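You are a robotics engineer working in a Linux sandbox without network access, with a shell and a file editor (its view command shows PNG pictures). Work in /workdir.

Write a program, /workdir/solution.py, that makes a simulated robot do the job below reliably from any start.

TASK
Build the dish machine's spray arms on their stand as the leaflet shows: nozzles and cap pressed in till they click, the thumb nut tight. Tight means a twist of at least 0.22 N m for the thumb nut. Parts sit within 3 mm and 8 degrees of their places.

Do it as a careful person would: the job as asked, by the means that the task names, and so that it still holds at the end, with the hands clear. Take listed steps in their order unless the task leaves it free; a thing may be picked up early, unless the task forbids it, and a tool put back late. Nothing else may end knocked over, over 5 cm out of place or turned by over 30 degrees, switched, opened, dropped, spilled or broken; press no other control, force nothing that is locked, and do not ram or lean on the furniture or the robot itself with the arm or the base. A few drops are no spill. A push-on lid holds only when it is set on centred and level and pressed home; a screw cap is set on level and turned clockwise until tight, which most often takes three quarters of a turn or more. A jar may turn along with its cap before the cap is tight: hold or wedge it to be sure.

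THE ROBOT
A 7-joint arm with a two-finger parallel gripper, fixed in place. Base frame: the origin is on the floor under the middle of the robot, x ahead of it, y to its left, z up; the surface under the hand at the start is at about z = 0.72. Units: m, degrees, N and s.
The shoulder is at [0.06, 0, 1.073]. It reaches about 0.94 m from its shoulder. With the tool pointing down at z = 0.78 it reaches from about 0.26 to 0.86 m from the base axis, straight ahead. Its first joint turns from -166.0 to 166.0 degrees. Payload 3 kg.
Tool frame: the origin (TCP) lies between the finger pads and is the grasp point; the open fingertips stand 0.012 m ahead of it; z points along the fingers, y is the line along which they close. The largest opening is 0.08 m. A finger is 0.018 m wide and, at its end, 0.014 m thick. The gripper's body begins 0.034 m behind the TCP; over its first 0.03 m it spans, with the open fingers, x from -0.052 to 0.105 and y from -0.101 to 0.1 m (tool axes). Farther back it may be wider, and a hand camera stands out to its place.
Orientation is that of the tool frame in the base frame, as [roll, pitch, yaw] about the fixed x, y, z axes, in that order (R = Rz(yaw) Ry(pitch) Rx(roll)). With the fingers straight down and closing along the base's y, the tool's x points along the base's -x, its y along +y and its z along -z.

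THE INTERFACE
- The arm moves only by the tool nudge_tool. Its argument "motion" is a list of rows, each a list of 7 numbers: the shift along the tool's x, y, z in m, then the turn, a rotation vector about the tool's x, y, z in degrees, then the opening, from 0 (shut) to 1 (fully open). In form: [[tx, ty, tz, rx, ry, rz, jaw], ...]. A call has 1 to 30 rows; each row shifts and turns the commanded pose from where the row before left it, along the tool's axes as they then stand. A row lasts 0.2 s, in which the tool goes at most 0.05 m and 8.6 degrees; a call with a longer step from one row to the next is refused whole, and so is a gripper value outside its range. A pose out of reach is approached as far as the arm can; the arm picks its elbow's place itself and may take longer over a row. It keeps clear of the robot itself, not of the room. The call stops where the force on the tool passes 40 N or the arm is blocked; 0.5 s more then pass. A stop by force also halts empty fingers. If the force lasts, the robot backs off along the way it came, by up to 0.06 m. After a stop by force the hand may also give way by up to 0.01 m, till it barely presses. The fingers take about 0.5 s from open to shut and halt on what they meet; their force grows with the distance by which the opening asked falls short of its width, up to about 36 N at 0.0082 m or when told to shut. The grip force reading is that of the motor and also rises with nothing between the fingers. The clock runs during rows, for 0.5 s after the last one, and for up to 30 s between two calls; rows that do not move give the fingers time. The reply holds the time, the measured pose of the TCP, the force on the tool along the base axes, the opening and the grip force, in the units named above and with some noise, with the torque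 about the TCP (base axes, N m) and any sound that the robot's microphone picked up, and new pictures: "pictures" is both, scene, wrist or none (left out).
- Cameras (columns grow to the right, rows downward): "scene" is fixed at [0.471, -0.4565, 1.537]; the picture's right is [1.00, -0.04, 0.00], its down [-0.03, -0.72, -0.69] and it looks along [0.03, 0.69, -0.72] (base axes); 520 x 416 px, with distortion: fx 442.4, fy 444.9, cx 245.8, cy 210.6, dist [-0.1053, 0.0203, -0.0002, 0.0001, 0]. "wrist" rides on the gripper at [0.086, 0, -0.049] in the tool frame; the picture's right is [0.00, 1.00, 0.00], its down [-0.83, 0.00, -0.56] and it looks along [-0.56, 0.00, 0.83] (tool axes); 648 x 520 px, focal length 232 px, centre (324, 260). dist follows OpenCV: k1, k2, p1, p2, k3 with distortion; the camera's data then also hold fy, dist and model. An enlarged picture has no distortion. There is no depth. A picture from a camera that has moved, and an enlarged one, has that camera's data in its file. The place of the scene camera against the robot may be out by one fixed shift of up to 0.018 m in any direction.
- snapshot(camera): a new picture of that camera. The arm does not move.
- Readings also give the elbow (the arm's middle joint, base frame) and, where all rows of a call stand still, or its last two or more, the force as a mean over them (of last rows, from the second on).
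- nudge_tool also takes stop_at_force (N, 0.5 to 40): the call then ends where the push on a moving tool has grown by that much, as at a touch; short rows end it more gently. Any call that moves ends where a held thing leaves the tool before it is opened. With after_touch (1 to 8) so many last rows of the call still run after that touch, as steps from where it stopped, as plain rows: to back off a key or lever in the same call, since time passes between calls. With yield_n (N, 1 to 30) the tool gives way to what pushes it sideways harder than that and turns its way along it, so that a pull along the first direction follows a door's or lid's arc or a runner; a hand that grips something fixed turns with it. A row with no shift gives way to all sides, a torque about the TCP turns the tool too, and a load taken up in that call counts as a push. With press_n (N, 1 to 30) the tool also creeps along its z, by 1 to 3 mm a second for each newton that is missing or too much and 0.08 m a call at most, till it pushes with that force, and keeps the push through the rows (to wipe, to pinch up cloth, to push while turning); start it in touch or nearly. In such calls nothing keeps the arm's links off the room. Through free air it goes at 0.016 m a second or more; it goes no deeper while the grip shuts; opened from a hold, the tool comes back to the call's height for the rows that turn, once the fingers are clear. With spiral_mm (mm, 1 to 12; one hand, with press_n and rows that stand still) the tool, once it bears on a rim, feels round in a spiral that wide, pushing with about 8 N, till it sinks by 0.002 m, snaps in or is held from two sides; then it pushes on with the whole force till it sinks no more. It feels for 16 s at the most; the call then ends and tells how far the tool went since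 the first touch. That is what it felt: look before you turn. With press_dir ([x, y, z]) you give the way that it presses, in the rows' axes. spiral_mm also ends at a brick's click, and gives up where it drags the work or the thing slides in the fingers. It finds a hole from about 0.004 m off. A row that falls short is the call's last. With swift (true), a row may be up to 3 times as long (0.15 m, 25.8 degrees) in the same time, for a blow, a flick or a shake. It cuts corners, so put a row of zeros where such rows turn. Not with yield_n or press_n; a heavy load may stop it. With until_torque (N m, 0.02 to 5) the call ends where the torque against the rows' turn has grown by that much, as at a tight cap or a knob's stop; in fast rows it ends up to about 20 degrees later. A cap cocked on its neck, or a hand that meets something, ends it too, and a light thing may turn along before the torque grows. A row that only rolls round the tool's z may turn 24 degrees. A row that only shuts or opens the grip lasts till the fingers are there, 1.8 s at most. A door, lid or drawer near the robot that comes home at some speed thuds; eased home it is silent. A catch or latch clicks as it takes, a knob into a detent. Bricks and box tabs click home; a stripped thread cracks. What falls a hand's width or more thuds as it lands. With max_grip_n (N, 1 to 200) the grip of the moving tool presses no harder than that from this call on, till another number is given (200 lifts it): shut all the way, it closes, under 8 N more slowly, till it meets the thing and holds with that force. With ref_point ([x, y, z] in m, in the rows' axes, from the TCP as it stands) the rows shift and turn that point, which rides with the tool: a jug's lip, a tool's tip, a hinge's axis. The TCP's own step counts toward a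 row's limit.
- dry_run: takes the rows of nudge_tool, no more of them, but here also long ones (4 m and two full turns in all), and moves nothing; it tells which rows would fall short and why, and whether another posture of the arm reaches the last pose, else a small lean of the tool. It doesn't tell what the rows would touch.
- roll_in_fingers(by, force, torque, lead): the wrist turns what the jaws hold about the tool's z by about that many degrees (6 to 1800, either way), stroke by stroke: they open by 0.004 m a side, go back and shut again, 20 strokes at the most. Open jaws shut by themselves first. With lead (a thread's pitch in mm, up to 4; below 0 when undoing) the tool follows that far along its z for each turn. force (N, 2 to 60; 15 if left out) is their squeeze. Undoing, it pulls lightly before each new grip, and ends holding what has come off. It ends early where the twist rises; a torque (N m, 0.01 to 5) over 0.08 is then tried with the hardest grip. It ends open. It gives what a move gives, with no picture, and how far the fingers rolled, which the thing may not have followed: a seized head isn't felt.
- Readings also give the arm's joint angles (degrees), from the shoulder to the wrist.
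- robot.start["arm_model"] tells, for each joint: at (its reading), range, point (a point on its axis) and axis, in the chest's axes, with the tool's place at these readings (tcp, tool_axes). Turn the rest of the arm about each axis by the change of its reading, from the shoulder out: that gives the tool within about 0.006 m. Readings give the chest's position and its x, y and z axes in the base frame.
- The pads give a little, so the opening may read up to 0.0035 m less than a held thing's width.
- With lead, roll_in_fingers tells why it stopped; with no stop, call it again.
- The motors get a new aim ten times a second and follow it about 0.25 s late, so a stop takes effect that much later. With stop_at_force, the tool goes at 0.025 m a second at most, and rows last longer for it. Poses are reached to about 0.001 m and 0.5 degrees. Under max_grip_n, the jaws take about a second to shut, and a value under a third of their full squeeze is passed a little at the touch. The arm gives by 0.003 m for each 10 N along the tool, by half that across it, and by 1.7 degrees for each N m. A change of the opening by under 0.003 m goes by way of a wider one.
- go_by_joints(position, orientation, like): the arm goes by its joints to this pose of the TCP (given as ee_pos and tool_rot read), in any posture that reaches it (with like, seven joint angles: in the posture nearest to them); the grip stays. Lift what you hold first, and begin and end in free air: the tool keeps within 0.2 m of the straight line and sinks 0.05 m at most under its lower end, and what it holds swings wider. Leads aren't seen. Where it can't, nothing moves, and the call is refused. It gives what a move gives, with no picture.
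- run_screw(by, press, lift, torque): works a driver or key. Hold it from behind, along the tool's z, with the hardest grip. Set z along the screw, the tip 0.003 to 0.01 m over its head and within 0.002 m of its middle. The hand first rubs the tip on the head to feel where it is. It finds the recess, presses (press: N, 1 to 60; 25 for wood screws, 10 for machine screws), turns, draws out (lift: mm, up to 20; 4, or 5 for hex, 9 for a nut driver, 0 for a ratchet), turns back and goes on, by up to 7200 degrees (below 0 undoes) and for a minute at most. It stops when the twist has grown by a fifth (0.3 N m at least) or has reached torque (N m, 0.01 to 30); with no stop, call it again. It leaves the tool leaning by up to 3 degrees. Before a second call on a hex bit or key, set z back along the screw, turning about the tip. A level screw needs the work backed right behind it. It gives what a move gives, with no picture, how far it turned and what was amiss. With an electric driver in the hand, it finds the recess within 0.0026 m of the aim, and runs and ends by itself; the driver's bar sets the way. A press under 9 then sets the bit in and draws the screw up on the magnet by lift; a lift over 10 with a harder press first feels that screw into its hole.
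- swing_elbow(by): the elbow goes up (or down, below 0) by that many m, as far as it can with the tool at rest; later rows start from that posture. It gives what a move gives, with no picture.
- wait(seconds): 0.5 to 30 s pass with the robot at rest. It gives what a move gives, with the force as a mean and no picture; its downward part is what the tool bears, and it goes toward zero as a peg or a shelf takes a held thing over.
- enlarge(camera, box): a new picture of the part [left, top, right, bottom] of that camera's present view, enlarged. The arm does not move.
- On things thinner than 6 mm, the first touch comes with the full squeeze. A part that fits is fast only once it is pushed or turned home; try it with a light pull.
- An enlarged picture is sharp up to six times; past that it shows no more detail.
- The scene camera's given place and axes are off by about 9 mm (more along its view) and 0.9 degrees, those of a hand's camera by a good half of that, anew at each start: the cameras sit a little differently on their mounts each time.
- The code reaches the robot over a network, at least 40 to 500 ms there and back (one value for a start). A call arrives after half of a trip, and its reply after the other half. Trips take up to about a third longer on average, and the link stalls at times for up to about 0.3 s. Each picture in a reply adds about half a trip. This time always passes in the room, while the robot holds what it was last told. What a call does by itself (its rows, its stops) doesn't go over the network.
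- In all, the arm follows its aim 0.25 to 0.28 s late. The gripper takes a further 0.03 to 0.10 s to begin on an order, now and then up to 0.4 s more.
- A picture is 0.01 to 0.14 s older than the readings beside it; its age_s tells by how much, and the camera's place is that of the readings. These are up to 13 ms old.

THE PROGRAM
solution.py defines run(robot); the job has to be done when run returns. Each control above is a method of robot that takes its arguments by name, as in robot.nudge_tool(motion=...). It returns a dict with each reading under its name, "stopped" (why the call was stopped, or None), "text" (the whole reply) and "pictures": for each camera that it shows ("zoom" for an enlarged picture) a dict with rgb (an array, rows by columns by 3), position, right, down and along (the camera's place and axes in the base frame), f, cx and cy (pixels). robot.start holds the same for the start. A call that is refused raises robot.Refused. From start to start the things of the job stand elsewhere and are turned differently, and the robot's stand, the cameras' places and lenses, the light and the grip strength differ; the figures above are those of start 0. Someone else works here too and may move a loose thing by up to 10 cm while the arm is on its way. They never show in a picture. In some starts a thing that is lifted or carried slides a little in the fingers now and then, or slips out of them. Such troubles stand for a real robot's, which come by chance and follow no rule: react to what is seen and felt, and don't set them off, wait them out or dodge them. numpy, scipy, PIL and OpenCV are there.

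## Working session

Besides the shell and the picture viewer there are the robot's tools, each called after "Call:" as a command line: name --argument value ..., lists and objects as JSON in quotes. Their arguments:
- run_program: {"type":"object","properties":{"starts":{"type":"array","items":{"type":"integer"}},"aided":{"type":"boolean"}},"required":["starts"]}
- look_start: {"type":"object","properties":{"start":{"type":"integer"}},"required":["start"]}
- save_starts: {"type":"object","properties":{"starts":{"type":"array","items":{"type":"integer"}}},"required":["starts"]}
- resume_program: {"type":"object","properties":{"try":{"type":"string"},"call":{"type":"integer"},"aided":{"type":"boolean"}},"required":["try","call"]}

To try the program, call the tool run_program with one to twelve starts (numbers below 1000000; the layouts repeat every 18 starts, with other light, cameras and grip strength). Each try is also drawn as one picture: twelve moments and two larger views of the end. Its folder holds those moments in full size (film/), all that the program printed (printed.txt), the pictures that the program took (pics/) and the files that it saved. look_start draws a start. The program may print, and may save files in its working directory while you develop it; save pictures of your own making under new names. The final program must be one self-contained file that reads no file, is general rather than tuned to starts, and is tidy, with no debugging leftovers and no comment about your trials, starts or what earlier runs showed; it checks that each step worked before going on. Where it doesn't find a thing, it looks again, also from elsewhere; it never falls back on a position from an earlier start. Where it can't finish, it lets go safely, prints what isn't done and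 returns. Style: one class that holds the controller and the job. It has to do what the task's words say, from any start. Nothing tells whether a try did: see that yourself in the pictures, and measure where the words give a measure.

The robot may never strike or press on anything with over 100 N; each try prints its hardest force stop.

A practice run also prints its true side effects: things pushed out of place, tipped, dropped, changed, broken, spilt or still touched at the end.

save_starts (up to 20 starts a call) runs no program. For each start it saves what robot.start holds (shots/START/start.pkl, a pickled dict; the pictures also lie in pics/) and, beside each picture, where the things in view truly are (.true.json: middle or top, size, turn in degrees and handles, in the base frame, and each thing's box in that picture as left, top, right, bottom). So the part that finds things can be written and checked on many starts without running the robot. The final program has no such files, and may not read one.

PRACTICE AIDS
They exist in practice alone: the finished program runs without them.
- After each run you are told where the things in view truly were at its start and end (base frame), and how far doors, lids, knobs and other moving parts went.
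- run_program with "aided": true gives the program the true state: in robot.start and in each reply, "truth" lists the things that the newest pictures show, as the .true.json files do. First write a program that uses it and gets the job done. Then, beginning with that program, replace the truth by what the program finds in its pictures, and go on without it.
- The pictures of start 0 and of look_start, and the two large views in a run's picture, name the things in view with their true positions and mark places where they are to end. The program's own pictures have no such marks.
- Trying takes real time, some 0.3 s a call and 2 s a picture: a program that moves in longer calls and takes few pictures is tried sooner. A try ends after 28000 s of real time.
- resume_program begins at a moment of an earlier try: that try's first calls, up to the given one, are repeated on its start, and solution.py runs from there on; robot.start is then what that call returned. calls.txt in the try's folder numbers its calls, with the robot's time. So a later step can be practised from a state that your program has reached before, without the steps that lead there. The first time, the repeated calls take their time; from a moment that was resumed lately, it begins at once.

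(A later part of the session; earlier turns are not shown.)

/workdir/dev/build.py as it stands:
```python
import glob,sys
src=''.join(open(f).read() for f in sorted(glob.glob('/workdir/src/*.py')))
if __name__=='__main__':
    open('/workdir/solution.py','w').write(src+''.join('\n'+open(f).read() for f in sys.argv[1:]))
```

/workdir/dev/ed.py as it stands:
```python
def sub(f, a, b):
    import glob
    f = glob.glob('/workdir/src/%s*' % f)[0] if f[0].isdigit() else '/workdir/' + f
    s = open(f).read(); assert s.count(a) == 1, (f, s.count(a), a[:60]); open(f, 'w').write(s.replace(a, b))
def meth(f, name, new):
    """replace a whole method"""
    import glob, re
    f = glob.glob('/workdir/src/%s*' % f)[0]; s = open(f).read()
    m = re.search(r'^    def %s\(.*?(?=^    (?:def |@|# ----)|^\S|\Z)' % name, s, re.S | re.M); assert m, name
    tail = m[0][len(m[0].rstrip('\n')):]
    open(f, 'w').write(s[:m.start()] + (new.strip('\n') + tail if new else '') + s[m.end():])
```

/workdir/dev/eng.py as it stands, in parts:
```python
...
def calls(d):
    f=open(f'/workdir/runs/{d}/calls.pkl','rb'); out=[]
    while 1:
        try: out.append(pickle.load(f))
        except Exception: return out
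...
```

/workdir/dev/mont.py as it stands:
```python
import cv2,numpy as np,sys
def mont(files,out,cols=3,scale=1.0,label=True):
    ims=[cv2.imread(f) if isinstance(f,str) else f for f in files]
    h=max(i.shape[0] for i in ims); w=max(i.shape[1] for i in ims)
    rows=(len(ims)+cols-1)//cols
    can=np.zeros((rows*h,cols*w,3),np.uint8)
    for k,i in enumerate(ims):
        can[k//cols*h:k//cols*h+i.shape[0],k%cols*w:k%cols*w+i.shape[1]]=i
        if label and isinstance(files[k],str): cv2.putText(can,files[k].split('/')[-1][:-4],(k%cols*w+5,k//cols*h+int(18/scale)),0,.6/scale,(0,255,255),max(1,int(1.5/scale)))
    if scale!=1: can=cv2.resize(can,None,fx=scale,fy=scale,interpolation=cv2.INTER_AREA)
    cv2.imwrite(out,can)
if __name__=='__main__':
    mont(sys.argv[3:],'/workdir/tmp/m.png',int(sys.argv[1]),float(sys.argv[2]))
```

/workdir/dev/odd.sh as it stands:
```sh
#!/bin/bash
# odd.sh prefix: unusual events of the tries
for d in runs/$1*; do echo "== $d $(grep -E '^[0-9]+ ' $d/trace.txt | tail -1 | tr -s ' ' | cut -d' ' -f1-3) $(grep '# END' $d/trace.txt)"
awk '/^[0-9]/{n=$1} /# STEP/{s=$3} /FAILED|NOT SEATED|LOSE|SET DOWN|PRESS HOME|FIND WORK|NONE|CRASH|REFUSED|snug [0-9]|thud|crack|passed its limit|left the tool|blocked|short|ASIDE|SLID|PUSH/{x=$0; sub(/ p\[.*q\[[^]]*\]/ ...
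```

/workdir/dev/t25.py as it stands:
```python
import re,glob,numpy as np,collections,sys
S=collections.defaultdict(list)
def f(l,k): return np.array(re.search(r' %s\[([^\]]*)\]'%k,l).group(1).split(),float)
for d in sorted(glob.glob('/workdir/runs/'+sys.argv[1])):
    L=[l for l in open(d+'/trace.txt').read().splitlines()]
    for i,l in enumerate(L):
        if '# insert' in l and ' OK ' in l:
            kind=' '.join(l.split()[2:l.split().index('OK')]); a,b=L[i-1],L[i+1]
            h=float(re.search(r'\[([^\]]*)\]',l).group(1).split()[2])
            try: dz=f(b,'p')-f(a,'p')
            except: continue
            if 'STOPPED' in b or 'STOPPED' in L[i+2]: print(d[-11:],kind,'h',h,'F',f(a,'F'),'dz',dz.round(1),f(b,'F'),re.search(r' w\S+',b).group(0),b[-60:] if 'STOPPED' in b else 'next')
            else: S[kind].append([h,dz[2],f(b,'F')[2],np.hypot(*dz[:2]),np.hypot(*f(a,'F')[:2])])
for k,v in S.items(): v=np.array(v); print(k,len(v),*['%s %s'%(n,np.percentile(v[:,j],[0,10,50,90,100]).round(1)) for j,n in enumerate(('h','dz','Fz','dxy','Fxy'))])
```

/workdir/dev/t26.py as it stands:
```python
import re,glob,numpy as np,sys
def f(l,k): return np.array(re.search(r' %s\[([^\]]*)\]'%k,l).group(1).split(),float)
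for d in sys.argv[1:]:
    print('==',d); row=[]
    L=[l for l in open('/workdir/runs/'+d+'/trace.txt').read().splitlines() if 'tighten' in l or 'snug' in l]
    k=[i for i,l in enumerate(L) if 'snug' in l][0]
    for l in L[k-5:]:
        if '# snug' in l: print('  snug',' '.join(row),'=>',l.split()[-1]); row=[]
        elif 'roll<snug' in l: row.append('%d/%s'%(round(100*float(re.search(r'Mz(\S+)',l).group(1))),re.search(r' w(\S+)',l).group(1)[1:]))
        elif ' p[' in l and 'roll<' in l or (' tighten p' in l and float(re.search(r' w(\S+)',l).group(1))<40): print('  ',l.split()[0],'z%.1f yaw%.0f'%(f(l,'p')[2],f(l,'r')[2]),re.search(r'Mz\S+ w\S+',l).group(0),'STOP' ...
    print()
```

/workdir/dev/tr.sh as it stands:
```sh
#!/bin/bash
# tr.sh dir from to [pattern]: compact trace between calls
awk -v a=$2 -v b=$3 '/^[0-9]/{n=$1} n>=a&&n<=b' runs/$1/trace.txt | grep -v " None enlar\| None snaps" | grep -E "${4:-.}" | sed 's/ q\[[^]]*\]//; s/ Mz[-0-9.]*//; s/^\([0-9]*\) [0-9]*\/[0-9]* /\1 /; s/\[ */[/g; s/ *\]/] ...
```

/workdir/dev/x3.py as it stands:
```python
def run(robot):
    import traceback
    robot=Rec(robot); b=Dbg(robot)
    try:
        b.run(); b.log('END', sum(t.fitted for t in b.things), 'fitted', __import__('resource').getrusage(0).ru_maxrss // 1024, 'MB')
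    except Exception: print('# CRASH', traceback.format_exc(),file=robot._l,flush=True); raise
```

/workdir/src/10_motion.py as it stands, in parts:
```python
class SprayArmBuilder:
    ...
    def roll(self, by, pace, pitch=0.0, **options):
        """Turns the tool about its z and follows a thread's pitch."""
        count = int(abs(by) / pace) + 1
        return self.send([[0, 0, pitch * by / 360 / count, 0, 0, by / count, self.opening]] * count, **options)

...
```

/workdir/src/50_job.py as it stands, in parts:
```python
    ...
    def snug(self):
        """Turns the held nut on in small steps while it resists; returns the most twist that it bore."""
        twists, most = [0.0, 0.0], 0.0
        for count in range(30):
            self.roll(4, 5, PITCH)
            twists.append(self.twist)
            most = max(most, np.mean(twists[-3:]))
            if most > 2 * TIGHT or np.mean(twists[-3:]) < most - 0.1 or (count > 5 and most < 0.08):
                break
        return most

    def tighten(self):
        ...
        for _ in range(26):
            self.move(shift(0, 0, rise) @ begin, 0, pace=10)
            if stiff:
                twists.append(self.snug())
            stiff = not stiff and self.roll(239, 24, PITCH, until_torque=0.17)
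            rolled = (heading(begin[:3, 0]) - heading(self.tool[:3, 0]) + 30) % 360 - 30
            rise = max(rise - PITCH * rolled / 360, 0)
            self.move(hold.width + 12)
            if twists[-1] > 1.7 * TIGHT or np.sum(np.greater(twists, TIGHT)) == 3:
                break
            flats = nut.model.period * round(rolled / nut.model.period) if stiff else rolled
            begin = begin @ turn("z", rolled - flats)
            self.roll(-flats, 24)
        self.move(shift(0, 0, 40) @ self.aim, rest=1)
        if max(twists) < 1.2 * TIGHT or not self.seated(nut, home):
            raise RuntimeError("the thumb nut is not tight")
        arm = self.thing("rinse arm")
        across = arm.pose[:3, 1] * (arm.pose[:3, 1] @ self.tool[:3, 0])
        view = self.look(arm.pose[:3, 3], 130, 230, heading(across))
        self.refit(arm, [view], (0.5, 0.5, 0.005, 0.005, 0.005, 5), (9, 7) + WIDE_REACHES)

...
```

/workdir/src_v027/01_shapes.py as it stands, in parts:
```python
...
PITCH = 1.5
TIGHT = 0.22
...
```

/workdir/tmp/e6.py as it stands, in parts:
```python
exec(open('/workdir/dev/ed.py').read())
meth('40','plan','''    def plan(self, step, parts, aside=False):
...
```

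```bash
cd /workdir && cat > tmp/e.py <<'E'
exec(open('/workdir/dev/ed.py').read())
sub('50','''        for count in range(30):
            self.roll(4, 5, PITCH)''','''        for count in range(50):
            self.roll(2, 5, PITCH)''')
sub('50','(count > 5 and most < 0.08)','(count > 9 and most < 0.08)')
sub('50','np.sum(np.greater(twists, TIGHT)) == 3','np.sum(np.greater(twists, 1.2 * TIGHT)) == 2')
sub('50','max(twists) < 1.2 * TIGHT','max(twists) < 1.15 * TIGHT')
E
python3 tmp/e.py; python3 dev/build.py dev/rec.py dev/x3.py
cat > dev/t27.py <<'E'
import glob,re,os
for d in sorted(glob.glob('/workdir/runs/0[23][0789]_*')):
    if int(d.split('/')[-1][:3])<27: continue
    t=open(d+'/trace.txt').read()
    import pickle
    f=open(d+'/calls.pkl','rb'); g=0
    for i in range(60):
        r=pickle.load(f)[2]
        if isinstance(r,dict): g=max(g,r.get('grasp_force',0))
    print(d[-7:],g,re.findall(r'# snug (\S+)',t),end=' | ')
E
python3 dev/t27.py
```

```text
start62 20.4 ['0.320', '0.253', '0.263'] | start64 40.4 ['0.483'] | start65 31.5 ['0.477'] | start66 26.5 ['0.437'] | start67 29.5 ['0.477'] | start69 0.1 ['0.443'] | start70 36.5 ['0.463'] | start71 40.9 ['0.477'] | start73 26.2 ['0.403'] | start74 30.3 ['0.443'] | start75 39.1 ['0.450'] | start76 21.6 ['0.380'] | start77 40.6 ['0.447'] | start78 38.2 ['0.477'] | start79 23.0 ['0.447'] | start80 22.5 ['0.360', '0.333', '0.250'] | start81 35.6 ['0.477'] | start82 38.5 ['0.460'] | start83 38.1 ['0.490'] | start84 34.5 ['0.477'] | start85 21.4 ['0.400'] | start86 43.0 ['0.443'] | start87 24.4 ['0.460'] | start88 23.3 ['0.413'] | start89 22.4 ['0.240', '0.270', '0.220', '0.183', '0.313'] | start90 31.4 ['0.443'] | start91 28.5 ['0.457'] | start92 42.7 ['0.477'] | start93 44.1 ['0.287', '0.470'] | start94 37.1 ['0.460']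 | start95 21.1 ['0.367', '0.323', '0.297'] | start96 35.4 ['0.450'] | 
```

Call:
run_program --starts '[89,97,98,99,100,101,102,104]'

```text
start 89: the program ran to its end; ended at 744 s after 497 calls; force stops 0; side effects: none; picture: runs/031_start89/film.png
truly, at the start (base frame, m): spindle stand middle [0.601, 0.066, 0.785], turned -84.0 degrees; thrust ring middle [0.368, 0.473, 0.725], turned -77.0 degrees; square hub middle [0.56, 0.394, 0.763], turned -148.0 degrees; long wash arm middle [0.408, 0.06, 0.73], turned -90.0 degrees; square spacer middle [0.535, 0.586, 0.732], turned 62.0 degrees; short rinse arm middle [0.567, 0.47, 0.736], turned -5.0 degrees; bronze collar middle [0.361, 0.324, 0.725], turned 109.0 degrees; thumb nut middle [0.442, 0.323, 0.736], turned 112.0 degrees; spindle cap middle [0.675, 0.404, 0.736], turned 81.0 degrees; wash nozzle middle [0.358, 0.157, 0.732], turned -14.0 degrees; wash nozzle middle [0.47, -0.379, 0.732], turned -150.0 degrees; wash nozzle middle [0.469, -0.064, 0.732], turned 160.0 degrees; wash nozzle middle [0.746, -0.058, 0.732], turned -134.0 degrees; wash nozzle middle [0.357, -0.087, 0.732], turned 48.0 degrees; wash nozzle middle [0.547, -0.397, 0.732], turned 98.0 degrees; corner nozzle middle [0.711, -0.387, 0.732], turned -143.0 degrees
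truly, at the end (base frame, m): spindle stand middle [0.601, 0.066, 0.785], turned -84.0 degrees; thrust ring middle [0.601, 0.066, 0.74], turned -84.0 degrees; long wash arm middle [0.601, 0.066, 0.765], turned -84.0 degrees; square spacer middle [0.601, 0.066, 0.787], turned 4.0 degrees; short rinse arm middle [0.601, 0.066, 0.806], turned 2.0 degrees; bronze collar middle [0.601, 0.067, 0.819], turned 97.0 degrees; thumb nut middle [0.601, 0.066, 0.832], turned 30.0 degrees; spindle cap middle [0.601, 0.066, 0.85], turned 35.0 degrees; wash nozzle middle [0.61, -0.024, 0.778], turned -80.0 degrees; wash nozzle middle [0.588, 0.196, 0.778], turned -149.0 degrees; wash nozzle middle [0.596, 0.118, 0.778], turned -66.0 degrees; wash nozzle middle [0.606, 0.015, 0.778], turned 170.0 degrees; wash nozzle middle [0.614, -0.063, 0.778], turned 101.0 degrees; wash nozzle middle [0.592, 0.157, 0.778], turned -164.0 degrees; corner nozzle middle [0.585, 0.234, 0.778], turned -131.0 degrees; corner nozzle middle [0.618, -0.102, 0.778], turned 156.0 degrees
The spray arms are built.

start 97: the program ran to its end; ended at 859 s after 494 calls; force stops 0; side effects: none; picture: runs/031_start97/film.png
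truly, at the start (base frame, m): spindle stand middle [0.402, 0.345, 0.785], turned -45.0 degrees; thrust ring middle [-0.028, 0.479, 0.725], turned 52.0 degrees; square hub middle [0.473, 0.502, 0.755], turned -21.0 degrees; long wash arm middle [0.279, 0.233, 0.73], turned -46.0 degrees; square spacer middle [0.121, 0.434, 0.74], turned 1.0 degrees; short rinse arm middle [0.07, 0.637, 0.735], turned 38.0 degrees; bronze collar middle [0.269, 0.527, 0.733], turned 63.0 degrees; thumb nut middle [0.308, 0.577, 0.736], turned 145.0 degrees; spindle cap middle [0.095, 0.326, 0.729], turned 67.0 degrees; wash nozzle middle [0.172, 0.246, 0.732], turned 20.0 degrees; wash nozzle middle [0.423, 0.164, 0.732], turned -110.0 degrees; wash nozzle middle [0.784, 0.105, 0.732], turned -171.0 degrees; wash nozzle middle [0.73, 0.172, 0.732], turned -146.0 degrees; wash nozzle middle [0.676, 0.017, 0.732], turned -116.0 degrees; wash nozzle middle [0.52, 0.175, 0.732], turned 121.0 degrees; corner nozzle middle [0.503, 0.438, 0.732], turned 21.0 degrees
truly, at the end (base frame, m): spindle stand middle [0.402, 0.345, 0.785], turned -45.0 degrees; long wash arm middle [0.402, 0.345, 0.765], turned -45.0 degrees; square spacer middle [0.402, 0.344, 0.787], turned -47.0 degrees; short rinse arm middle [0.402, 0.345, 0.806], turned 42.0 degrees; bronze collar middle [0.402, 0.345, 0.819], turned 15.0 degrees; thumb nut middle [0.402, 0.345, 0.832], turned 28.0 degrees; spindle cap middle [0.402, 0.345, 0.85], turned 79.0 degrees; wash nozzle middle [0.494, 0.253, 0.778], turned -73.0 degrees; wash nozzle middle [0.438, 0.308, 0.778], turned 146.0 degrees; wash nozzle middle [0.466, 0.28, 0.778], turned -95.0 degrees; wash nozzle middle [0.365, 0.381, 0.778], turned -64.0 degrees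; wash nozzle middle [0.337, 0.409, 0.778], turned -46.0 degrees; wash nozzle middle [0.31, 0.436, 0.778], turned 166.0 degrees; corner nozzle middle [0.282, 0.464, 0.778], turned 38.0 degrees; corner nozzle middle [0.521, 0.225, 0.778], turned 159.0 degrees; rinse nozzle middle [0.443, 0.381, 0.817], turned -134.0 degrees
The spray arms are built.

start 98: the program ran to its end; ended at 798 s after 521 calls; force stops 0; side effects: none; picture: runs/031_start98/film.png
truly, at the start (base frame, m): spindle stand middle [0.458, 0.005, 0.785], turned -90.0 degrees; thrust ring middle [0.249, 0.298, 0.725], turned -173.0 degrees; square hub middle [0.275, 0.399, 0.758], turned -71.0 degrees; long wash arm middle [0.301, 0.026, 0.73], turned -90.0 degrees; square spacer middle [0.527, 0.348, 0.74], turned 46.0 degrees; short rinse arm middle [0.444, 0.425, 0.736], turned -1.0 degrees; bronze collar middle [0.593, 0.339, 0.732], turned -64.0 degrees; thumb nut middle [0.412, 0.266, 0.736], turned -88.0 degrees; spindle cap middle [0.622, 0.198, 0.729], turned -27.0 degrees; wash nozzle middle [0.558, -0.304, 0.732], turned 87.0 degrees; wash nozzle middle [0.547, -0.418, 0.732], turned 143.0 degrees; wash nozzle middle [0.359, -0.175, 0.732], turned 116.0 degrees; wash nozzle middle [0.469, -0.46, 0.732], turned -147.0 degrees; wash nozzle middle [0.256, -0.199, 0.732], turned -136.0 degrees; wash nozzle middle [0.567, -0.249, 0.732], turned -52.0 degrees; corner nozzle middle [0.299, -0.227, 0.732], turned 104.0 degrees
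truly, at the end (base frame, m): spindle stand middle [0.458, 0.006, 0.785], turned -90.0 degrees; long wash arm middle [0.458, 0.005, 0.765], turned -90.0 degrees; square spacer middle [0.458, 0.006, 0.787], turned -1.0 degrees; short rinse arm middle [0.458, 0.006, 0.806], turned -3.0 degrees; bronze collar middle [0.458, 0.006, 0.819], turned -51.0 degrees; thumb nut middle [0.458, 0.006, 0.832], turned -165.0 degrees; spindle cap middle [0.458, 0.006, 0.85], turned -89.0 degrees; wash nozzle middle [0.457, -0.086, 0.778], turned 63.0 degrees; wash nozzle middle [0.457, -0.125, 0.778], turned -137.0 degrees; wash nozzle middle [0.457, -0.047, 0.778], turned -6.0 degrees; wash nozzle middle [0.458, 0.096, 0.778], turned -92.0 degrees; wash nozzle middle [0.458, 0.135, 0.778], turned -138.0 degrees; wash nozzle middle [0.458, 0.057, 0.778], turned 61.0 degrees; corner nozzle middle [0.458, 0.174, 0.778], turned 153.0 degrees; corner nozzle middle [0.457, -0.164, 0.778], turned -52.0 degrees; rinse nozzle middle [0.403, 0.008, 0.817], turned -73.0 degrees
The spray arms are built.

start 99: the program ran to its end; ended at 911 s after 543 calls; force stops 0; side effects: none; picture: runs/031_start99/film.png
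truly, at the start (base frame, m): spindle stand middle [0.408, 0.274, 0.785], turned -50.0 degrees; thrust ring middle [0.119, 0.474, 0.733], turned 74.0 degrees; square hub middle [0.032, 0.421, 0.755], turned -67.0 degrees; long wash arm middle [0.295, 0.169, 0.73], turned -43.0 degrees; square spacer middle [0.245, 0.408, 0.737], turned -119.0 degrees; short rinse arm middle [0.078, 0.658, 0.732], turned -101.0 degrees; bronze collar middle [0.29, 0.617, 0.733], turned 93.0 degrees; thumb nut middle [0.385, 0.514, 0.728], turned 111.0 degrees; spindle cap middle [0.289, 0.522, 0.736], turned 30.0 degrees; wash nozzle middle [0.535, 0.124, 0.729], turned 47.0 degrees; wash nozzle middle [0.787, 0.103, 0.732], turned -156.0 degrees; wash nozzle middle [0.636, -0.117, 0.732], turned -75.0 degrees; wash nozzle middle [0.48, 0.454, 0.732], turned -128.0 degrees; wash nozzle middle [0.698, -0.031, 0.732], turned -1.0 degrees; wash nozzle middle [0.593, 0.299, 0.732], turned -114.0 degrees; corner nozzle middle [0.461, -0.007, 0.732], turned 10.0 degrees
truly, at the end (base frame, m): spindle stand middle [0.408, 0.274, 0.785], turned -50.0 degrees; long wash arm middle [0.409, 0.273, 0.765], turned -50.0 degrees; square spacer middle [0.409, 0.273, 0.787], turned -142.0 degrees; short rinse arm middle [0.409, 0.273, 0.806], turned -144.0 degrees; bronze collar middle [0.409, 0.273, 0.819], turned 12.0 degrees; thumb nut middle [0.408, 0.274, 0.832], turned -7.0 degrees; spindle cap middle [0.408, 0.274, 0.85], turned -24.0 degrees; wash nozzle middle [0.325, 0.373, 0.778], turned 119.0 degrees; wash nozzle middle [0.467, 0.204, 0.778], turned -126.0 degrees; wash nozzle middle [0.492, 0.174, 0.778], turned 109.0 degrees; wash nozzle middle [0.35, 0.343, 0.778], turned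 -170.0 degrees; wash nozzle middle [0.375, 0.313, 0.778], turned 87.0 degrees; wash nozzle middle [0.442, 0.234, 0.778], turned 177.0 degrees; corner nozzle middle [0.3, 0.403, 0.778], turned -2.0 degrees; corner nozzle middle [0.517, 0.144, 0.778], turned -127.0 degrees; rinse nozzle middle [0.328, 0.214, 0.817], turned 47.0 degrees
The spray arms are built.

start 100: the program ran to its end; ended at 818 s after 515 calls; force stops 1, the hardest at 40 N; side effects: none; picture: runs/031_start100/film.png
truly, at the start (base frame, m): spindle stand middle [0.469, -0.067, 0.785], turned -84.0 degrees; thrust ring middle [0.497, 0.19, 0.733], turned 3.0 degrees; square hub middle [0.428, 0.206, 0.763], turned 81.0 degrees; long wash arm middle [0.308, -0.04, 0.73], turned -90.0 degrees; square spacer middle [0.547, 0.281, 0.74], turned -32.0 degrees; short rinse arm middle [0.475, 0.445, 0.728], turned -168.0 degrees; bronze collar middle [0.571, 0.184, 0.73], turned -43.0 degrees; thumb nut middle [0.292, 0.36, 0.736], turned 171.0 degrees; spindle cap middle [0.34, 0.362, 0.736], turned 56.0 degrees; wash nozzle middle [0.58, -0.356, 0.732], turned -70.0 degrees; wash nozzle middle [0.47, -0.452, 0.732], turned -120.0 degrees; wash nozzle middle [0.284, -0.309, 0.732], turned 147.0 degrees; wash nozzle middle [0.359, -0.216, 0.732], turned -115.0 degrees; wash nozzle middle [0.291, -0.411, 0.732], turned -176.0 degrees; wash nozzle middle [0.35, -0.533, 0.732], turned -103.0 degrees; corner nozzle middle [0.408, -0.472, 0.732], turned -155.0 degrees
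truly, at the end (base frame, m): spindle stand middle [0.469, -0.067, 0.785], turned -84.0 degrees; thrust ring middle [0.469, -0.067, 0.74], turned -1.0 degrees; long wash arm middle [0.468, -0.067, 0.765], turned -84.0 degrees; square spacer middle [0.468, -0.067, 0.787], turned -86.0 degrees; short rinse arm middle [0.468, -0.067, 0.806], turned -177.0 degrees; bronze collar middle [0.469, -0.067, 0.819], turned -12.0 degrees; thumb nut middle [0.469, -0.067, 0.832], turned 123.0 degrees; spindle cap middle [0.469, -0.067, 0.85], turned -67.0 degrees; wash nozzle middle [0.46, 0.023, 0.778], turned -56.0 degrees; wash nozzle middle [0.477, -0.158, 0.778], turned -178.0 degrees; wash nozzle middle [0.473, -0.119, 0.778], turned 136.0 degrees; wash nozzle middle [0.456, 0.062, 0.778], turned -103.0 degrees; wash nozzle middle [0.481, -0.197, 0.778], turned -64.0 degrees; corner nozzle middle [0.452, 0.101, 0.778], turned -151.0 degrees; corner nozzle middle [0.485, -0.235, 0.778], turned 85.0 degrees; rinse nozzle middle [0.369, -0.072, 0.817], turned -42.0 degrees
The spray arms are built.

start 101: the program ran to its end; ended at 808 s after 510 calls; force stops 0; side effects: none; picture: runs/031_start101/film.png
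truly, at the start (base frame, m): spindle stand middle [0.533, 0.334, 0.785], turned -44.0 degrees; thrust ring middle [0.366, 0.554, 0.733], turned -52.0 degrees; square hub middle [0.447, 0.613, 0.759], turned -115.0 degrees; long wash arm middle [0.437, 0.24, 0.73], turned -45.0 degrees; square spacer middle [0.361, 0.701, 0.736], turned -51.0 degrees; short rinse arm middle [0.145, 0.576, 0.735], turned -141.0 degrees; bronze collar middle [0.276, 0.486, 0.733], turned 49.0 degrees; thumb nut middle [0.517, 0.527, 0.728], turned -55.0 degrees; spindle cap middle [0.293, 0.588, 0.736], turned 170.0 degrees; wash nozzle middle [0.542, 0.045, 0.732], turned 144.0 degrees; wash nozzle middle [0.516, 0.085, 0.732], turned -148.0 degrees; wash nozzle middle [0.92, 0.079, 0.732], turned 34.0 degrees; wash nozzle middle [0.674, 0.339, 0.732], turned -94.0 degrees; wash nozzle middle [0.855, 0.03, 0.732], turned 1.0 degrees; wash nozzle middle [0.408, 0.19, 0.732], turned 172.0 degrees; corner nozzle middle [0.66, 0.182, 0.732], turned 124.0 degrees
truly, at the end (base frame, m): spindle stand middle [0.533, 0.334, 0.785], turned -44.0 degrees; long wash arm middle [0.533, 0.334, 0.765], turned -45.0 degrees; short rinse arm middle [0.533, 0.334, 0.806], turned -138.0 degrees; bronze collar middle [0.532, 0.334, 0.819], turned 39.0 degrees; thumb nut middle [0.533, 0.334, 0.832], turned -117.0 degrees; spindle cap middle [0.533, 0.334, 0.85], turned 168.0 degrees; wash nozzle middle [0.468, 0.398, 0.778], turned -136.0 degrees; wash nozzle middle [0.496, 0.371, 0.778], turned -3.0 degrees; wash nozzle middle [0.441, 0.425, 0.778], turned -28.0 degrees; wash nozzle middle [0.57, 0.298, 0.778], turned -130.0 degrees; wash nozzle middle [0.626, 0.243, 0.778], turned -3.0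 degrees; wash nozzle middle [0.598, 0.27, 0.778], turned 141.0 degrees; corner nozzle middle [0.413, 0.453, 0.778], turned -159.0 degrees; corner nozzle middle [0.653, 0.216, 0.778], turned -25.0 degrees; rinse nozzle middle [0.608, 0.401, 0.817], turned -166.0 degrees; rinse nozzle middle [0.574, 0.371, 0.817], turned 72.0 degrees
The spray arms are built.

start 102: the program ran to its end; ended at 862 s after 539 calls; force stops 0; side effects: none; picture: runs/031_start102/film.png
truly, at the start (base frame, m): spindle stand middle [0.496, -0.172, 0.785], turned -91.0 degrees; thrust ring middle [0.602, 0.268, 0.731], turned -10.0 degrees; square hub middle [0.56, 0.152, 0.763], turned 79.0 degrees; long wash arm middle [0.314, -0.147, 0.73], turned -89.0 degrees; square spacer middle [0.581, 0.074, 0.737], turned 159.0 degrees; short rinse arm middle [0.428, 0.336, 0.733], turned 161.0 degrees; bronze collar middle [0.265, 0.137, 0.725], turned -4.0 degrees; thumb nut middle [0.334, 0.145, 0.736], turned -74.0 degrees; spindle cap middle [0.495, 0.135, 0.736], turned -63.0 degrees; wash nozzle middle [0.378, -0.572, 0.732], turned -3.0 degrees; wash nozzle middle [0.283, -0.396, 0.732], turned 48.0 degrees; wash nozzle middle [0.248, -0.282, 0.732], turned 30.0 degrees; wash nozzle middle [0.39, -0.254, 0.732], turned 5.0 degrees; wash nozzle middle [0.377, -0.307, 0.732], turned 83.0 degrees; wash nozzle middle [0.306, -0.555, 0.732], turned -180.0 degrees; corner nozzle middle [0.255, -0.417, 0.732], turned 135.0 degrees
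truly, at the end (base frame, m): spindle stand middle [0.496, -0.172, 0.785], turned -91.0 degrees; long wash arm middle [0.496, -0.172, 0.765], turned -92.0 degrees; square spacer middle [0.496, -0.172, 0.787], turned 177.0 degrees; short rinse arm middle [0.496, -0.172, 0.806], turned -5.0 degrees; bronze collar middle [0.496, -0.172, 0.819], turned -23.0 degrees; thumb nut middle [0.496, -0.172, 0.832], turned 105.0 degrees; spindle cap middle [0.496, -0.172, 0.85], turned -142.0 degrees; wash nozzle middle [0.499, -0.042, 0.778], turned 30.0 degrees; wash nozzle middle [0.492, -0.302, 0.778], turned -109.0 degrees; wash nozzle middle [0.498, -0.081, 0.778], turned 45.0 degrees; wash nozzle middle [0.494, -0.224, 0.778], turned -87.0 degrees; wash nozzle middle [0.493, -0.263, 0.778], turned 100.0 degrees; wash nozzle middle [0.497, -0.12, 0.778], turned -18.0 degrees; corner nozzle middle [0.501, -0.003, 0.778], turned -159.0 degrees; corner nozzle middle [0.491, -0.341, 0.778], turned 14.0 degrees; rinse nozzle middle [0.441, -0.167, 0.817], turned -152.0 degrees
The spray arms are built.

start 104: the program ran to its end; ended at 873 s after 568 calls; force stops 1, the hardest at 40 N; side effects: none; picture: runs/031_start104/film.png
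truly, at the start (base frame, m): spindle stand middle [0.515, 0.428, 0.785], turned -48.0 degrees; thrust ring middle [0.222, 0.542, 0.733], turned 132.0 degrees; square hub middle [0.119, 0.518, 0.755], turned -23.0 degrees; long wash arm middle [0.393, 0.322, 0.73], turned -49.0 degrees; square spacer middle [0.385, 0.703, 0.74], turned -133.0 degrees; short rinse arm middle [0.17, 0.751, 0.734], turned 22.0 degrees; bronze collar middle [0.305, 0.586, 0.733], turned 43.0 degrees; thumb nut middle [0.158, 0.602, 0.736], turned 77.0 degrees; spindle cap middle [0.521, 0.629, 0.729], turned 107.0 degrees; wash nozzle middle [0.828, 0.279, 0.732], turned -123.0 degrees; wash nozzle middle [0.769, 0.35, 0.729], turned -69.0 degrees; wash nozzle middle [0.761, 0.072, 0.732], turned -102.0 degrees; wash nozzle middle [0.372, 0.248, 0.732], turned -125.0 degrees; wash nozzle middle [0.796, 0.365, 0.732], turned 3.0 degrees; wash nozzle middle [0.676, 0.434, 0.732], turned 158.0 degrees; corner nozzle middle [0.588, 0.048, 0.729], turned -37.0 degrees
truly, at the end (base frame, m): spindle stand middle [0.515, 0.428, 0.785], turned -48.0 degrees; thrust ring middle [0.515, 0.428, 0.74], turned 132.0 degrees; long wash arm middle [0.515, 0.428, 0.765], turned -48.0 degrees; square spacer middle [0.515, 0.428, 0.787], turned -139.0 degrees; short rinse arm middle [0.515, 0.428, 0.806], turned 39.0 degrees; bronze collar middle [0.515, 0.428, 0.819], turned 32.0 degrees; thumb nut middle [0.515, 0.428, 0.832], turned -60.0 degrees; spindle cap middle [0.515, 0.428, 0.85], turned 164.0 degrees; wash nozzle middle [0.576, 0.361, 0.778], turned -162.0 degrees; wash nozzle middle [0.602, 0.332, 0.778], turned -92.0 degrees; wash nozzle middle [0.55, 0.39, 0.778], turned 164.0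 degrees; wash nozzle middle [0.454, 0.496, 0.778], turned -157.0 degrees; wash nozzle middle [0.427, 0.524, 0.778], turned 94.0 degrees; wash nozzle middle [0.48, 0.467, 0.778], turned -145.0 degrees; corner nozzle middle [0.401, 0.553, 0.778], turned 42.0 degrees; corner nozzle middle [0.628, 0.303, 0.778], turned -79.0 degrees
The spray arms are built.
```

```bash
cd /workdir; bash dev/odd.sh 031 20; python3 dev/t25.py '031_*' | grep start; python3 dev/t26.py 031_start89
```

```text
== runs/031_start100 515 1266/145 817.7    # END 20 fitted 282 MB
s14 c375  # snug 0.210
s14 c394  # snug 0.393
s18 c461  # LOSE rinse nozzle [ 251.7 -159.1 720. ]
s18 c476 476 1181/141 757.7 nudge lower<fetch STOPPED:stopped in row 7: the force on the tool passed its limit at 40 N (the
s18 c489  # PRESS HOME
== runs/031_start101 510 1259/138 807.5    # END 20 fitted 282 MB
s14 c387  # snug 0.453
s17 c435  # LOSE rinse nozzle [ 694.9 -119.1 720. ]
s18 c481  # PRESS HOME
s19 c504  # PRESS HOME
== runs/031_start102 539 1302/240 861.9    # END 20 fitted 281 MB
s1 c72  # plan ASIDE rinse nozzle 1.1s cost 0.5 grip 0.0 risk 0.0 open 14 tilt 0 lift -1 [ 580.3 -227.5 742.5]
s1 c76  # plan ASIDE rinse nozzle 1.1s cost 0.2 grip 0.0 risk 0.0 open 14 tilt 0 lift -1 [ 579.9 -228. 742.5]
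s1 c80  # SET DOWN True
s8 c207  # LOSE wash nozzle [ 283.1 -395.9 744. ]
s8 c224  # SET DOWN True
s8 c248  # PRESS HOME
s14 c440  # snug 0.460
== runs/031_start104 568 1398/199 873.1    # END 20 fitted 284 MB
s8 c200  # SET DOWN True
s8 c223  # PRESS HOME
s9 c249  # insert corner nozzle FAILED False [-0.6 -2.6 24.7] [-0.1 -0.1 -0.7]
s9 c266  # PRESS HOME
s9 c279  # NOT SEATED corner nozzle
s10 c287  # SET DOWN True
s10 c315  # PRESS HOME
s14 c465  # snug 0.463
s15 c487 487 1241/186 764.2 nudge let_go<put STOPPED:stopped in row 3: the force on the tool passed its limit at 40 N (the
== runs/031_start89 497 1157/128 743.9    # END 20 fitted 280 MB
s14 c396  # snug 0.377
== runs/031_start97 494 1233/138 858.5    # END 20 fitted 280 MB
s14 c392  # snug 0.450
== runs/031_start98 521 1261/194 798.5    # END 20 fitted 285 MB
s1 c87  # LOSE hub [288.8 407.1 726.4]
s14 c420  # snug 0.467
== runs/031_start99 543 1282/143 911.2    # END 20 fitted 281 MB
s1 c72  # plan ASIDE wash nozzle 0.8s cost 24.5 grip 24.0 risk 0.0 open 14 tilt 0 lift -1 [534.1 124.9 736.5]
s1 c76  # plan ASIDE wash nozzle 0.6s cost 24.2 grip 24.0 risk 0.0 open 14 tilt 0 lift -1 [534.5 125. 736.5]
s1 c80  # SET DOWN True
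s6 c169  # LOSE wash nozzle [ 637.2 -117.5 720. ]
s7 c195  # SET DOWN True
s7 c218  # PRESS HOME
s8 c253  # PRESS HOME
s14 c440  # snug 0.457
31_start104 rinse nozzle h 0.1 F [-3.7 -3.7 13. ] dz [-0.1  0.   0.1] [1.6 0.2 2.5]  w14.4 next
== 031_start89
   369 z839.6 yaw6 Mz-0.01 w34.7 ;   370 z839.5 yaw-40 Mz0.03 w34.7 STOP;   372 z838.8 yaw21 Mz-0.02 w47.6 ;   373 z838.6 yaw20 Mz0.03 w34.4 ;  snug 13/4.4 18/4.4 23/4.4 26/4.4 27/4.4 27/4.4 26/4.4 27/4.4 24/4.4 35/4.4 42/4.4 36/4.4 28/4.4 25/4.4 31/4.4 35/4.4 38/4.4 34/4.6 36/4.8 37/5.3 23/5.1 27/5.4 24/5.6 => 0.377
```

```bash
cd /workdir && bash dev/tr.sh 031_start100 468 483 | cut -c1-230; echo; bash dev/tr.sh 031_start104 232 281 | cut -c1-190;  bash dev/tr.sh 031_start104 484 489 | cut -c1-190; echo; bash dev/tr.sh 031_start101 498 510 | cut -c1-190
```

```text
468 745.3 travel<look p[292.5 -158.9 989.] r[-179.9 -15. 179.9] F[0.7 0. -0.5] w29.8
 # add rinse nozzle 0.66 [262.6 -245.5 728.] tilt 90
 # plan rinse nozzle 0.3s cost 29.7 grip 23.5 risk 0.6 open 14 tilt 50 lift 2.2 [262.2 -234.7 735.3]
472 750.5 go_by travel<approach p[352. -339.4 1045.] r[179.5 -49.9 -87.4] F[0.6 -0.2 -0.6] w29.8
473 753.1 travel<approach p[262.6 -236.8 785.7] r[-179.9 -50.1 -87.9] F[-0.6 0.6 -0.3] w29.8
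 # refit examine rinse nozzle 0.80 at [262.3 -245. 728.] d [-0. 0. 0.] [0. -0. 0.1] tilt 90
 # plan rinse nozzle 0.2s cost 27.8 grip 23.5 risk 0.5 open 14 tilt 50 lift 2.2 [261.9 -234.2 735.3]
475 755.3 fetch p[262.3 -236. 764.1] r[-180. -50.1 -87.4] F[-0.6 -0.1 -0.4] w29.8
476 757.7 lower<fetch p[262.1 -235. 734.5] r[-180. -50.1 -87.4] F[-0.6 0.1 0.] w29.8 STOPPED:stopped in row 7: the force on the tool passed its limit at 40 N (the
477 758.6 lower<fetch p[262.2 -235. 734.7] r[-180. -50. -87.4] F[0.9 -1. -0.2] w29.8
478 759.7 fetch p[262.3 -234.9 735.9] r[-180. -50. -87.4] F[0.2 -0.5 -0.3] w14.5
479 761.0 fetch p[261.8 -234.2 760.1] r[-180. -50. -87.4] F[0.7 -0.5 -1.2] w14.5
480 767.5 go_by travel<line_up p[575.4 -64.9 1003.8] r[-179.9 40.1 -27.1] F[0.4 -0.4 0.1] w14.5
481 769.5 travel<line_up p[573.9 -65.9 854.3] r[-179.9 40.1 -27.1] F[-0.5 0. 0.] w14.5
 # held rinse nozzle 0.82 d [0.9 0.2 -0.4] [-0. -0.7 0.]
 # refit measure_base rinse arm 0.70 at [468.8 -67. 806.7] d [0.3 -0.2 -0.] [-0. 0. 0.1] tilt 0
 # aim [574.9 -64.9 828.1] lift 2.8

232 366.5 travel<approach p[582.4 40.4 785.9] r[179.9 -50.1 53.3] F[0.4 -0.5 -0.5] w40.2
 # refit examine corner nozzle 0.84 at [587.6 47.7 729.4] d [-0. 0. -0.] [-0. 0. -0.] tilt 90
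 # plan corner nozzle 0.6s cost 27.0 grip 21.5 risk 0.9 open 9 tilt 50 lift 3.7 [582.1 40.2 735.6]
234 368.7 fetch p[581.3 39.1 763.1] r[179.9 -50.2 53.3] F[0. 0.7 0.] w28.2
235 370.6 lower<fetch p[581.6 40.4 735.5] r[179.9 -50.2 53.3] F[0.3 0.8 0.3] w28.2
236 371.6 fetch p[581.6 40.3 735.4] r[179.9 -50.2 53.3] F[0. -0.1 -0.3] w17.4
237 372.8 fetch p[580.9 40.3 761.1] r[179.9 -50.1 53.3] F[0. -0.4 -0.5] w17.4
238 373.7 travel<line_up p[580.7 40.8 786.6] r[179.9 -50.1 53.2] F[-0.2 -0.1 -0.3] w17.4
239 380.6 go_by travel<line_up p[405.7 551.1 923.6] r[179.4 39.5 -3.2] F[-0.1 0.3 0.1] w17.4
240 382.4 travel<line_up p[406.4 552.3 814.5] r[179.4 39.9 -2.8] F[0. 0.2 0.9] w17.4
 # held corner nozzle 0.73 d [0.1 0.2 -0.4] [-0. -0.2 0.]
 # refit measure_base wash arm 0.69 at [511.5 428.2 764.6] d [-2.1 1.4 0.] [0. 0. 0.2] tilt 0
243 383.9 travel<line_up p[403.3 553. 814.2] r[179.6 39.4 -2.7] F[-0.1 -0.2 -0.1] w17.4
 # held corner nozzle 0.73 d [-0.1 0. 0.] [-0. -0.4 0.]
 # refit measure_base wash arm 0.68 at [510.1 429. 764.6] d [-1.3 0.8 0.] [0. 0. 0.1] tilt 0
 # aim [401.3 553.4 786.9] lift 3.7
246 385.6 insert<put p[402. 553.8 803.7] r[179.6 39.1 -2.6] F[-0.1 0.7 1.1] w17.4
247 386.4 go_by insert<put p[401.3 553.3 799.] r[179.6 39.1 -2.6] F[-0.8 0.1 -0.7] w17.4
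248 389.0 press<insert p[402.2 554.3 796.5] r[179.8 39.1 -2.5] F[-0.2 -1.7 10.3] w17.4
249 389.9 insert<put p[400.7 550.8 811.6] r[179.5 39.1 -2.6] F[-0.1 -0.1 -0.7] w17.4
 # insert corner nozzle FAILED False [-0.6 -2.6 24.7] [-0.1 -0.1 -0.7]
250 391.0 travel<line_up p[401.4 548.8 836.9] r[179.7 39.1 -2.6] F[0.7 -0.2 1.2] w17.4
251 392.4 go_by travel<line_up p[400.7 556.2 838.] r[179.6 39.1 27.2] F[0.7 1. 0.7] w17.4
252 393.8 travel<line_up p[400.7 555.4 813.5] r[179.6 39.1 27.2] F[-0.3 -0.4 0.6] w17.4
 # held corner nozzle 0.80 d [0.3 -0.2 0.1] [-0. 0.5 0.]
 # refit measure_base wash arm 0.63 at [511.3 427.1 764.6] d [1.1 -1.9 -0.] [-0. -0. 0.3] tilt 0
255 395.0 travel<line_up p[402.5 556.3 839.2] r[179.5 39.1 27.1] F[0. 0.7 -0.1] w17.4
256 396.8 go_by travel<line_up p[396.8 556. 837.7] r[-179.9 39.8 87.9] F[-0.1 -0.3 -0.2] w17.4
257 398.1 travel<line_up p[396.7 555.8 813.2] r[179.6 39.8 87.9] F[-0.5 0.5 -0.8] w17.4
 # held corner nozzle 0.72 d [0.7 0.1 -0.3] [-0. 0.6 0.]
 # refit measure_base wash arm 0.47 at [510.9 428.9 764.6] d [-0.4 1.8 -0.] [-0. -0. -0.5] tilt 0
 # aim [397. 558.5 787.3] lift 3.5
260 399.8 insert<put p[397. 557.8 803.6] r[-179.9 40.4 87.7] F[0.1 -0.3 -0.1] w17.4
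261 400.6 go_by insert<put p[397. 558. 799.5] r[-179.9 40.4 87.7] F[0. -0.1 -0.6] w17.4
262 403.2 press<insert p[397.4 559.1 796.7] r[179.9 40.3 87.6] F[1. 0.6 9.] w17.4
263 408.7 press<insert p[401.1 556.7 790.] r[-180. 40.4 87.7] F[-0.1 -0.4 0.2] w17.4 STOPPED:stopped in row 5: it sank and bears again, or is held from two sides;
 # insert corner nozzle OK False [4.1 -1.8 2.7] [-0.1 -0.4 0.2]
264 410.1 let_go<put p[401.1 556.7 790.] r[-180. 40.4 87.7] F[0.3 0.2 0.4] w17.4
265 411.7 let_go<put p[401.2 556.8 790.2] r[-180. 40.4 87.7] F[0.3 0. -0.2] w27.3
266 412.9 let_go<put p[400.1 557. 821.1] r[-180. 40.4 87.7] F[-1.1 -0.3 0.6] w27.3
 # PRESS HOME
267 413.9 travel<press_home p[399.2 555.9 870.6] r[-179.9 40.3 87.7] F[-1.1 0.7 1.] w27.3
268 416.2 go_by travel<press_home p[397.1 553. 822.9] r[-179.9 0.2 72.6] F[0.7 0.5 0.3] w27.3
269 417.4 travel<press_home p[397. 553. 823.] r[-180. 0.1 72.6] F[-0.2 -0.3 -0.2] w27.3
270 418.9 press_home<put p[397.6 553.6 812.9] r[-179.9 0.1 72.6] F[-0.3 -0.2 -0.9] w0.0
271 421.1 press<press_home p[398.2 554.7 801.6] r[179.9 0. 72.6] F[-3. -3.9 14.2] w0.0 HEARD:snap
272 422.2 press_home<put p[399.1 551.9 825.5] r[180. 0. 72.6] F[0.2 0.7 0.1] w40.1
 # refit seated corner nozzle 0.10 at [396.9 553.6 777.6] d [0. 0. 0.] [0. 0. 0.] tilt 0
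274 423.6 go_by travel<look p[392.3 536.5 916.7] r[179.9 -0.1 74.7] F[-0.2 -0.4 -0.9] w40.1
275 424.7 travel<look p[392.3 536.6 916.4] r[179.9 0. 74.7] F[0. 0.6 0.4] w40.1
 # refit seated corner nozzle 0.19 at [396.9 553.6 777.6] d [0. 0. 0.] [0. 0. 0.] tilt 0
277 427.2 go_by travel<look p[379.7 548.8 916.3] r[179.8 0.1 15.1] F[0.2 -0.1 -0.4] w40.1
278 428.4 travel<look p[379.8 548.7 916.4] r[179.8 0.1 15.2] F[0.3 -0.1 0.5] w40.1
 # refit seated corner nozzle 0.23 at [396.9 553.6 777.6] d [0. 0. 0.] [0. 0. 0.] tilt 0
 # NOT SEATED corner nozzle
 # STEP 10 corner nozzle call 279
 # plan corner nozzle 49.2s cost 32.7 grip 30.5 risk 0.3 open 14 tilt 25 lift -1 [609.7 72.6 736.3]
280 459.2 travel<approach p[378.8 547.2 940.7] r[179.8 0.1 15.2] F[0.1 0.8 -0.9] w40.1
281 461.9 go_by travel<approach p[609.3 71.9 786.1] r[-179.8 25.1 -104.2] F[-0.7 0.8 -0.2] w40.1
484 759.1 go_by insert<put p[472.5 394. 838.6] r[-179.9 0. -51.3] F[-0.3 0.1 -0.1] w14.5
485 761.7 press<insert p[471.7 394.1 826.6] r[-179.8 0. -51.3] F[-3.7 -3.7 13.] w14.5 HEARD:snap
 # insert rinse nozzle OK True [-0.3 -0.1 0.1] [-3.7 -3.7 13.]
486 763.0 let_go<put p[471.6 394.1 826.7] r[-179.8 0. -51.4] F[1.6 0.2 2.5] w14.4
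487 764.2 let_go<put p[471.5 394.1 826.7] r[179.9 -0.1 -51.2] F[0. 0.9 0.6] w26.2 STOPPED:stopped in row 3: the force on the tool passed its limit at 40 N (the
488 765.9 let_go<put p[472.3 394.3 827.7] r[-179.6 -0.3 -51.2] F[0.4 0.4 -0.2] w24.3
489 767.0 let_go<put p[471.2 394. 858.5] r[-179.9 -0.1 -51.2] F[0.4 0. -0.1] w24.3

 # refit measure_base stand 0.54 at [533.7 334.7 787.3] d [0.5 0.5 -0.] [-0. 0. -0.] tilt 0
 # aim [534.2 335. 858.3] lift 0.0
499 791.8 insert<put p[534.2 333.8 873.2] r[179.9 0.8 30.5] F[1.3 0.2 0.] w17.6
500 792.7 go_by insert<put p[534.5 335.4 869.2] r[179.9 0.8 30.5] F[-0.3 -0.8 0.3] w17.6
501 795.4 press<insert p[533.8 334.7 856.8] r[179.9 0.7 30.5] F[-6.9 -4.5 14.6] w17.6
 # insert cap OK False [-0.4 -0.3 -1.5] [-6.9 -4.5 14.6]
502 796.8 let_go<put p[533.4 334.4 858.5] r[179.9 0.6 30.5] F[-0.7 -0.6 5.1] w17.6
503 798.6 let_go<put p[532.9 334.5 859.3] r[179.9 0.8 30.5] F[0. 0.1 0.6] w27.2
504 799.9 let_go<put p[533.5 334.5 889.7] r[179.9 0.8 30.5] F[0.2 0.4 -0.5] w27.2
 # PRESS HOME
505 801.2 travel<press_home p[533.5 334.2 892.] r[-179.6 0.2 30.5] F[-0.6 0.3 0.] w27.2
506 802.9 press_home<put p[533.6 334.3 881.8] r[-179.7 0.2 30.5] F[-0.5 0.3 0.2] w0.0
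507 805.1 press<press_home p[533.9 334.3 871.2] r[-179.7 0. 30.4] F[-1.6 -1.6 14.2] w0.0 HEARD:snap
508 806.4 press_home<put p[533.9 332.8 894.6] r[-179.7 0.3 30.4] F[0.7 -1.5 0.3] w39.9
 # refit seated cap 0.76 at [533.6 334.4 851.8] d [-0.1 -0.4 1.] [0.8 -0.5 0.2] tilt 1
510 807.5 p[534.6 330. 938.] r[-179.6 0.6 30.5] F[-0.5 0. -1.1] w39.9
 # END 20 fitted 282 MB
```

```bash
cd /workdir && python3 dev/mont.py 3 0.8 runs/031_start104/o24[25]_* runs/031_start104/o25[49]_* runs/031_start104/o27[38]_*; grep 'measure_base wash\|STEP' runs/031_start104/trace.txt | head -22 | tail -19 | cut -c1-130
```

```text
   # STEP 3 wash nozzle call 91
   # refit measure_base wash arm 0.89 at [515.7 428.3 764.6] d [ 0.7 -0.3  0. ] [ 0.  -0.   0.1] tilt 0
   # STEP 4 wash nozzle call 110
   # refit measure_base wash arm 0.70 at [516.8 427.5 764.6] d [ 1.1 -0.8  0. ] [-0.  -0.  -0.3] tilt 0
   # STEP 5 wash nozzle call 129
   # refit measure_base wash arm 0.86 at [516.3 426.6 764.6] d [-0.5 -0.9  0. ] [0.  0.  0.1] tilt 0
   # STEP 6 wash nozzle call 151
   # refit measure_base wash arm 0.88 at [515.9 426.5 764.6] d [-0.3 -0.1  0. ] [-0.  -0.  -0.2] tilt 0
   # STEP 7 wash nozzle call 173
   # refit measure_base wash arm 0.78 at [514.6 427.6 764.6] d [-1.4  1.   0. ] [0.  0.  0.1] tilt 0
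   # STEP 8 wash nozzle call 192
   # refit measure_base wash arm 0.45 at [513.6 426.8 764.6] d [-1.  -0.8  0. ] [-0. -0.  0.] tilt 0
   # STEP 9 corner nozzle call 230
   # refit measure_base wash arm 0.69 at [511.5 428.2 764.6] d [-2.1  1.4  0. ] [0.  0.  0.2] tilt 0
   # refit measure_base wash arm 0.68 at [510.1 429.  764.6] d [-1.3  0.8  0. ] [0.  0.  0.1] tilt 0
   # refit measure_base wash arm 0.63 at [511.3 427.1 764.6] d [ 1.1 -1.9 -0. ] [-0.  -0.   0.3] tilt 0
   # refit measure_base wash arm 0.47 at [510.9 428.9 764.6] d [-0.4  1.8 -0. ] [-0.  -0.  -0.5] tilt 0
   # STEP 10 corner nozzle call 279
   # refit measure_base wash arm 0.57 at [513.8 429.1 764.6] d [ 2.8  0.2 -0. ] [ 0.  -0.  -0.1] tilt 0
```

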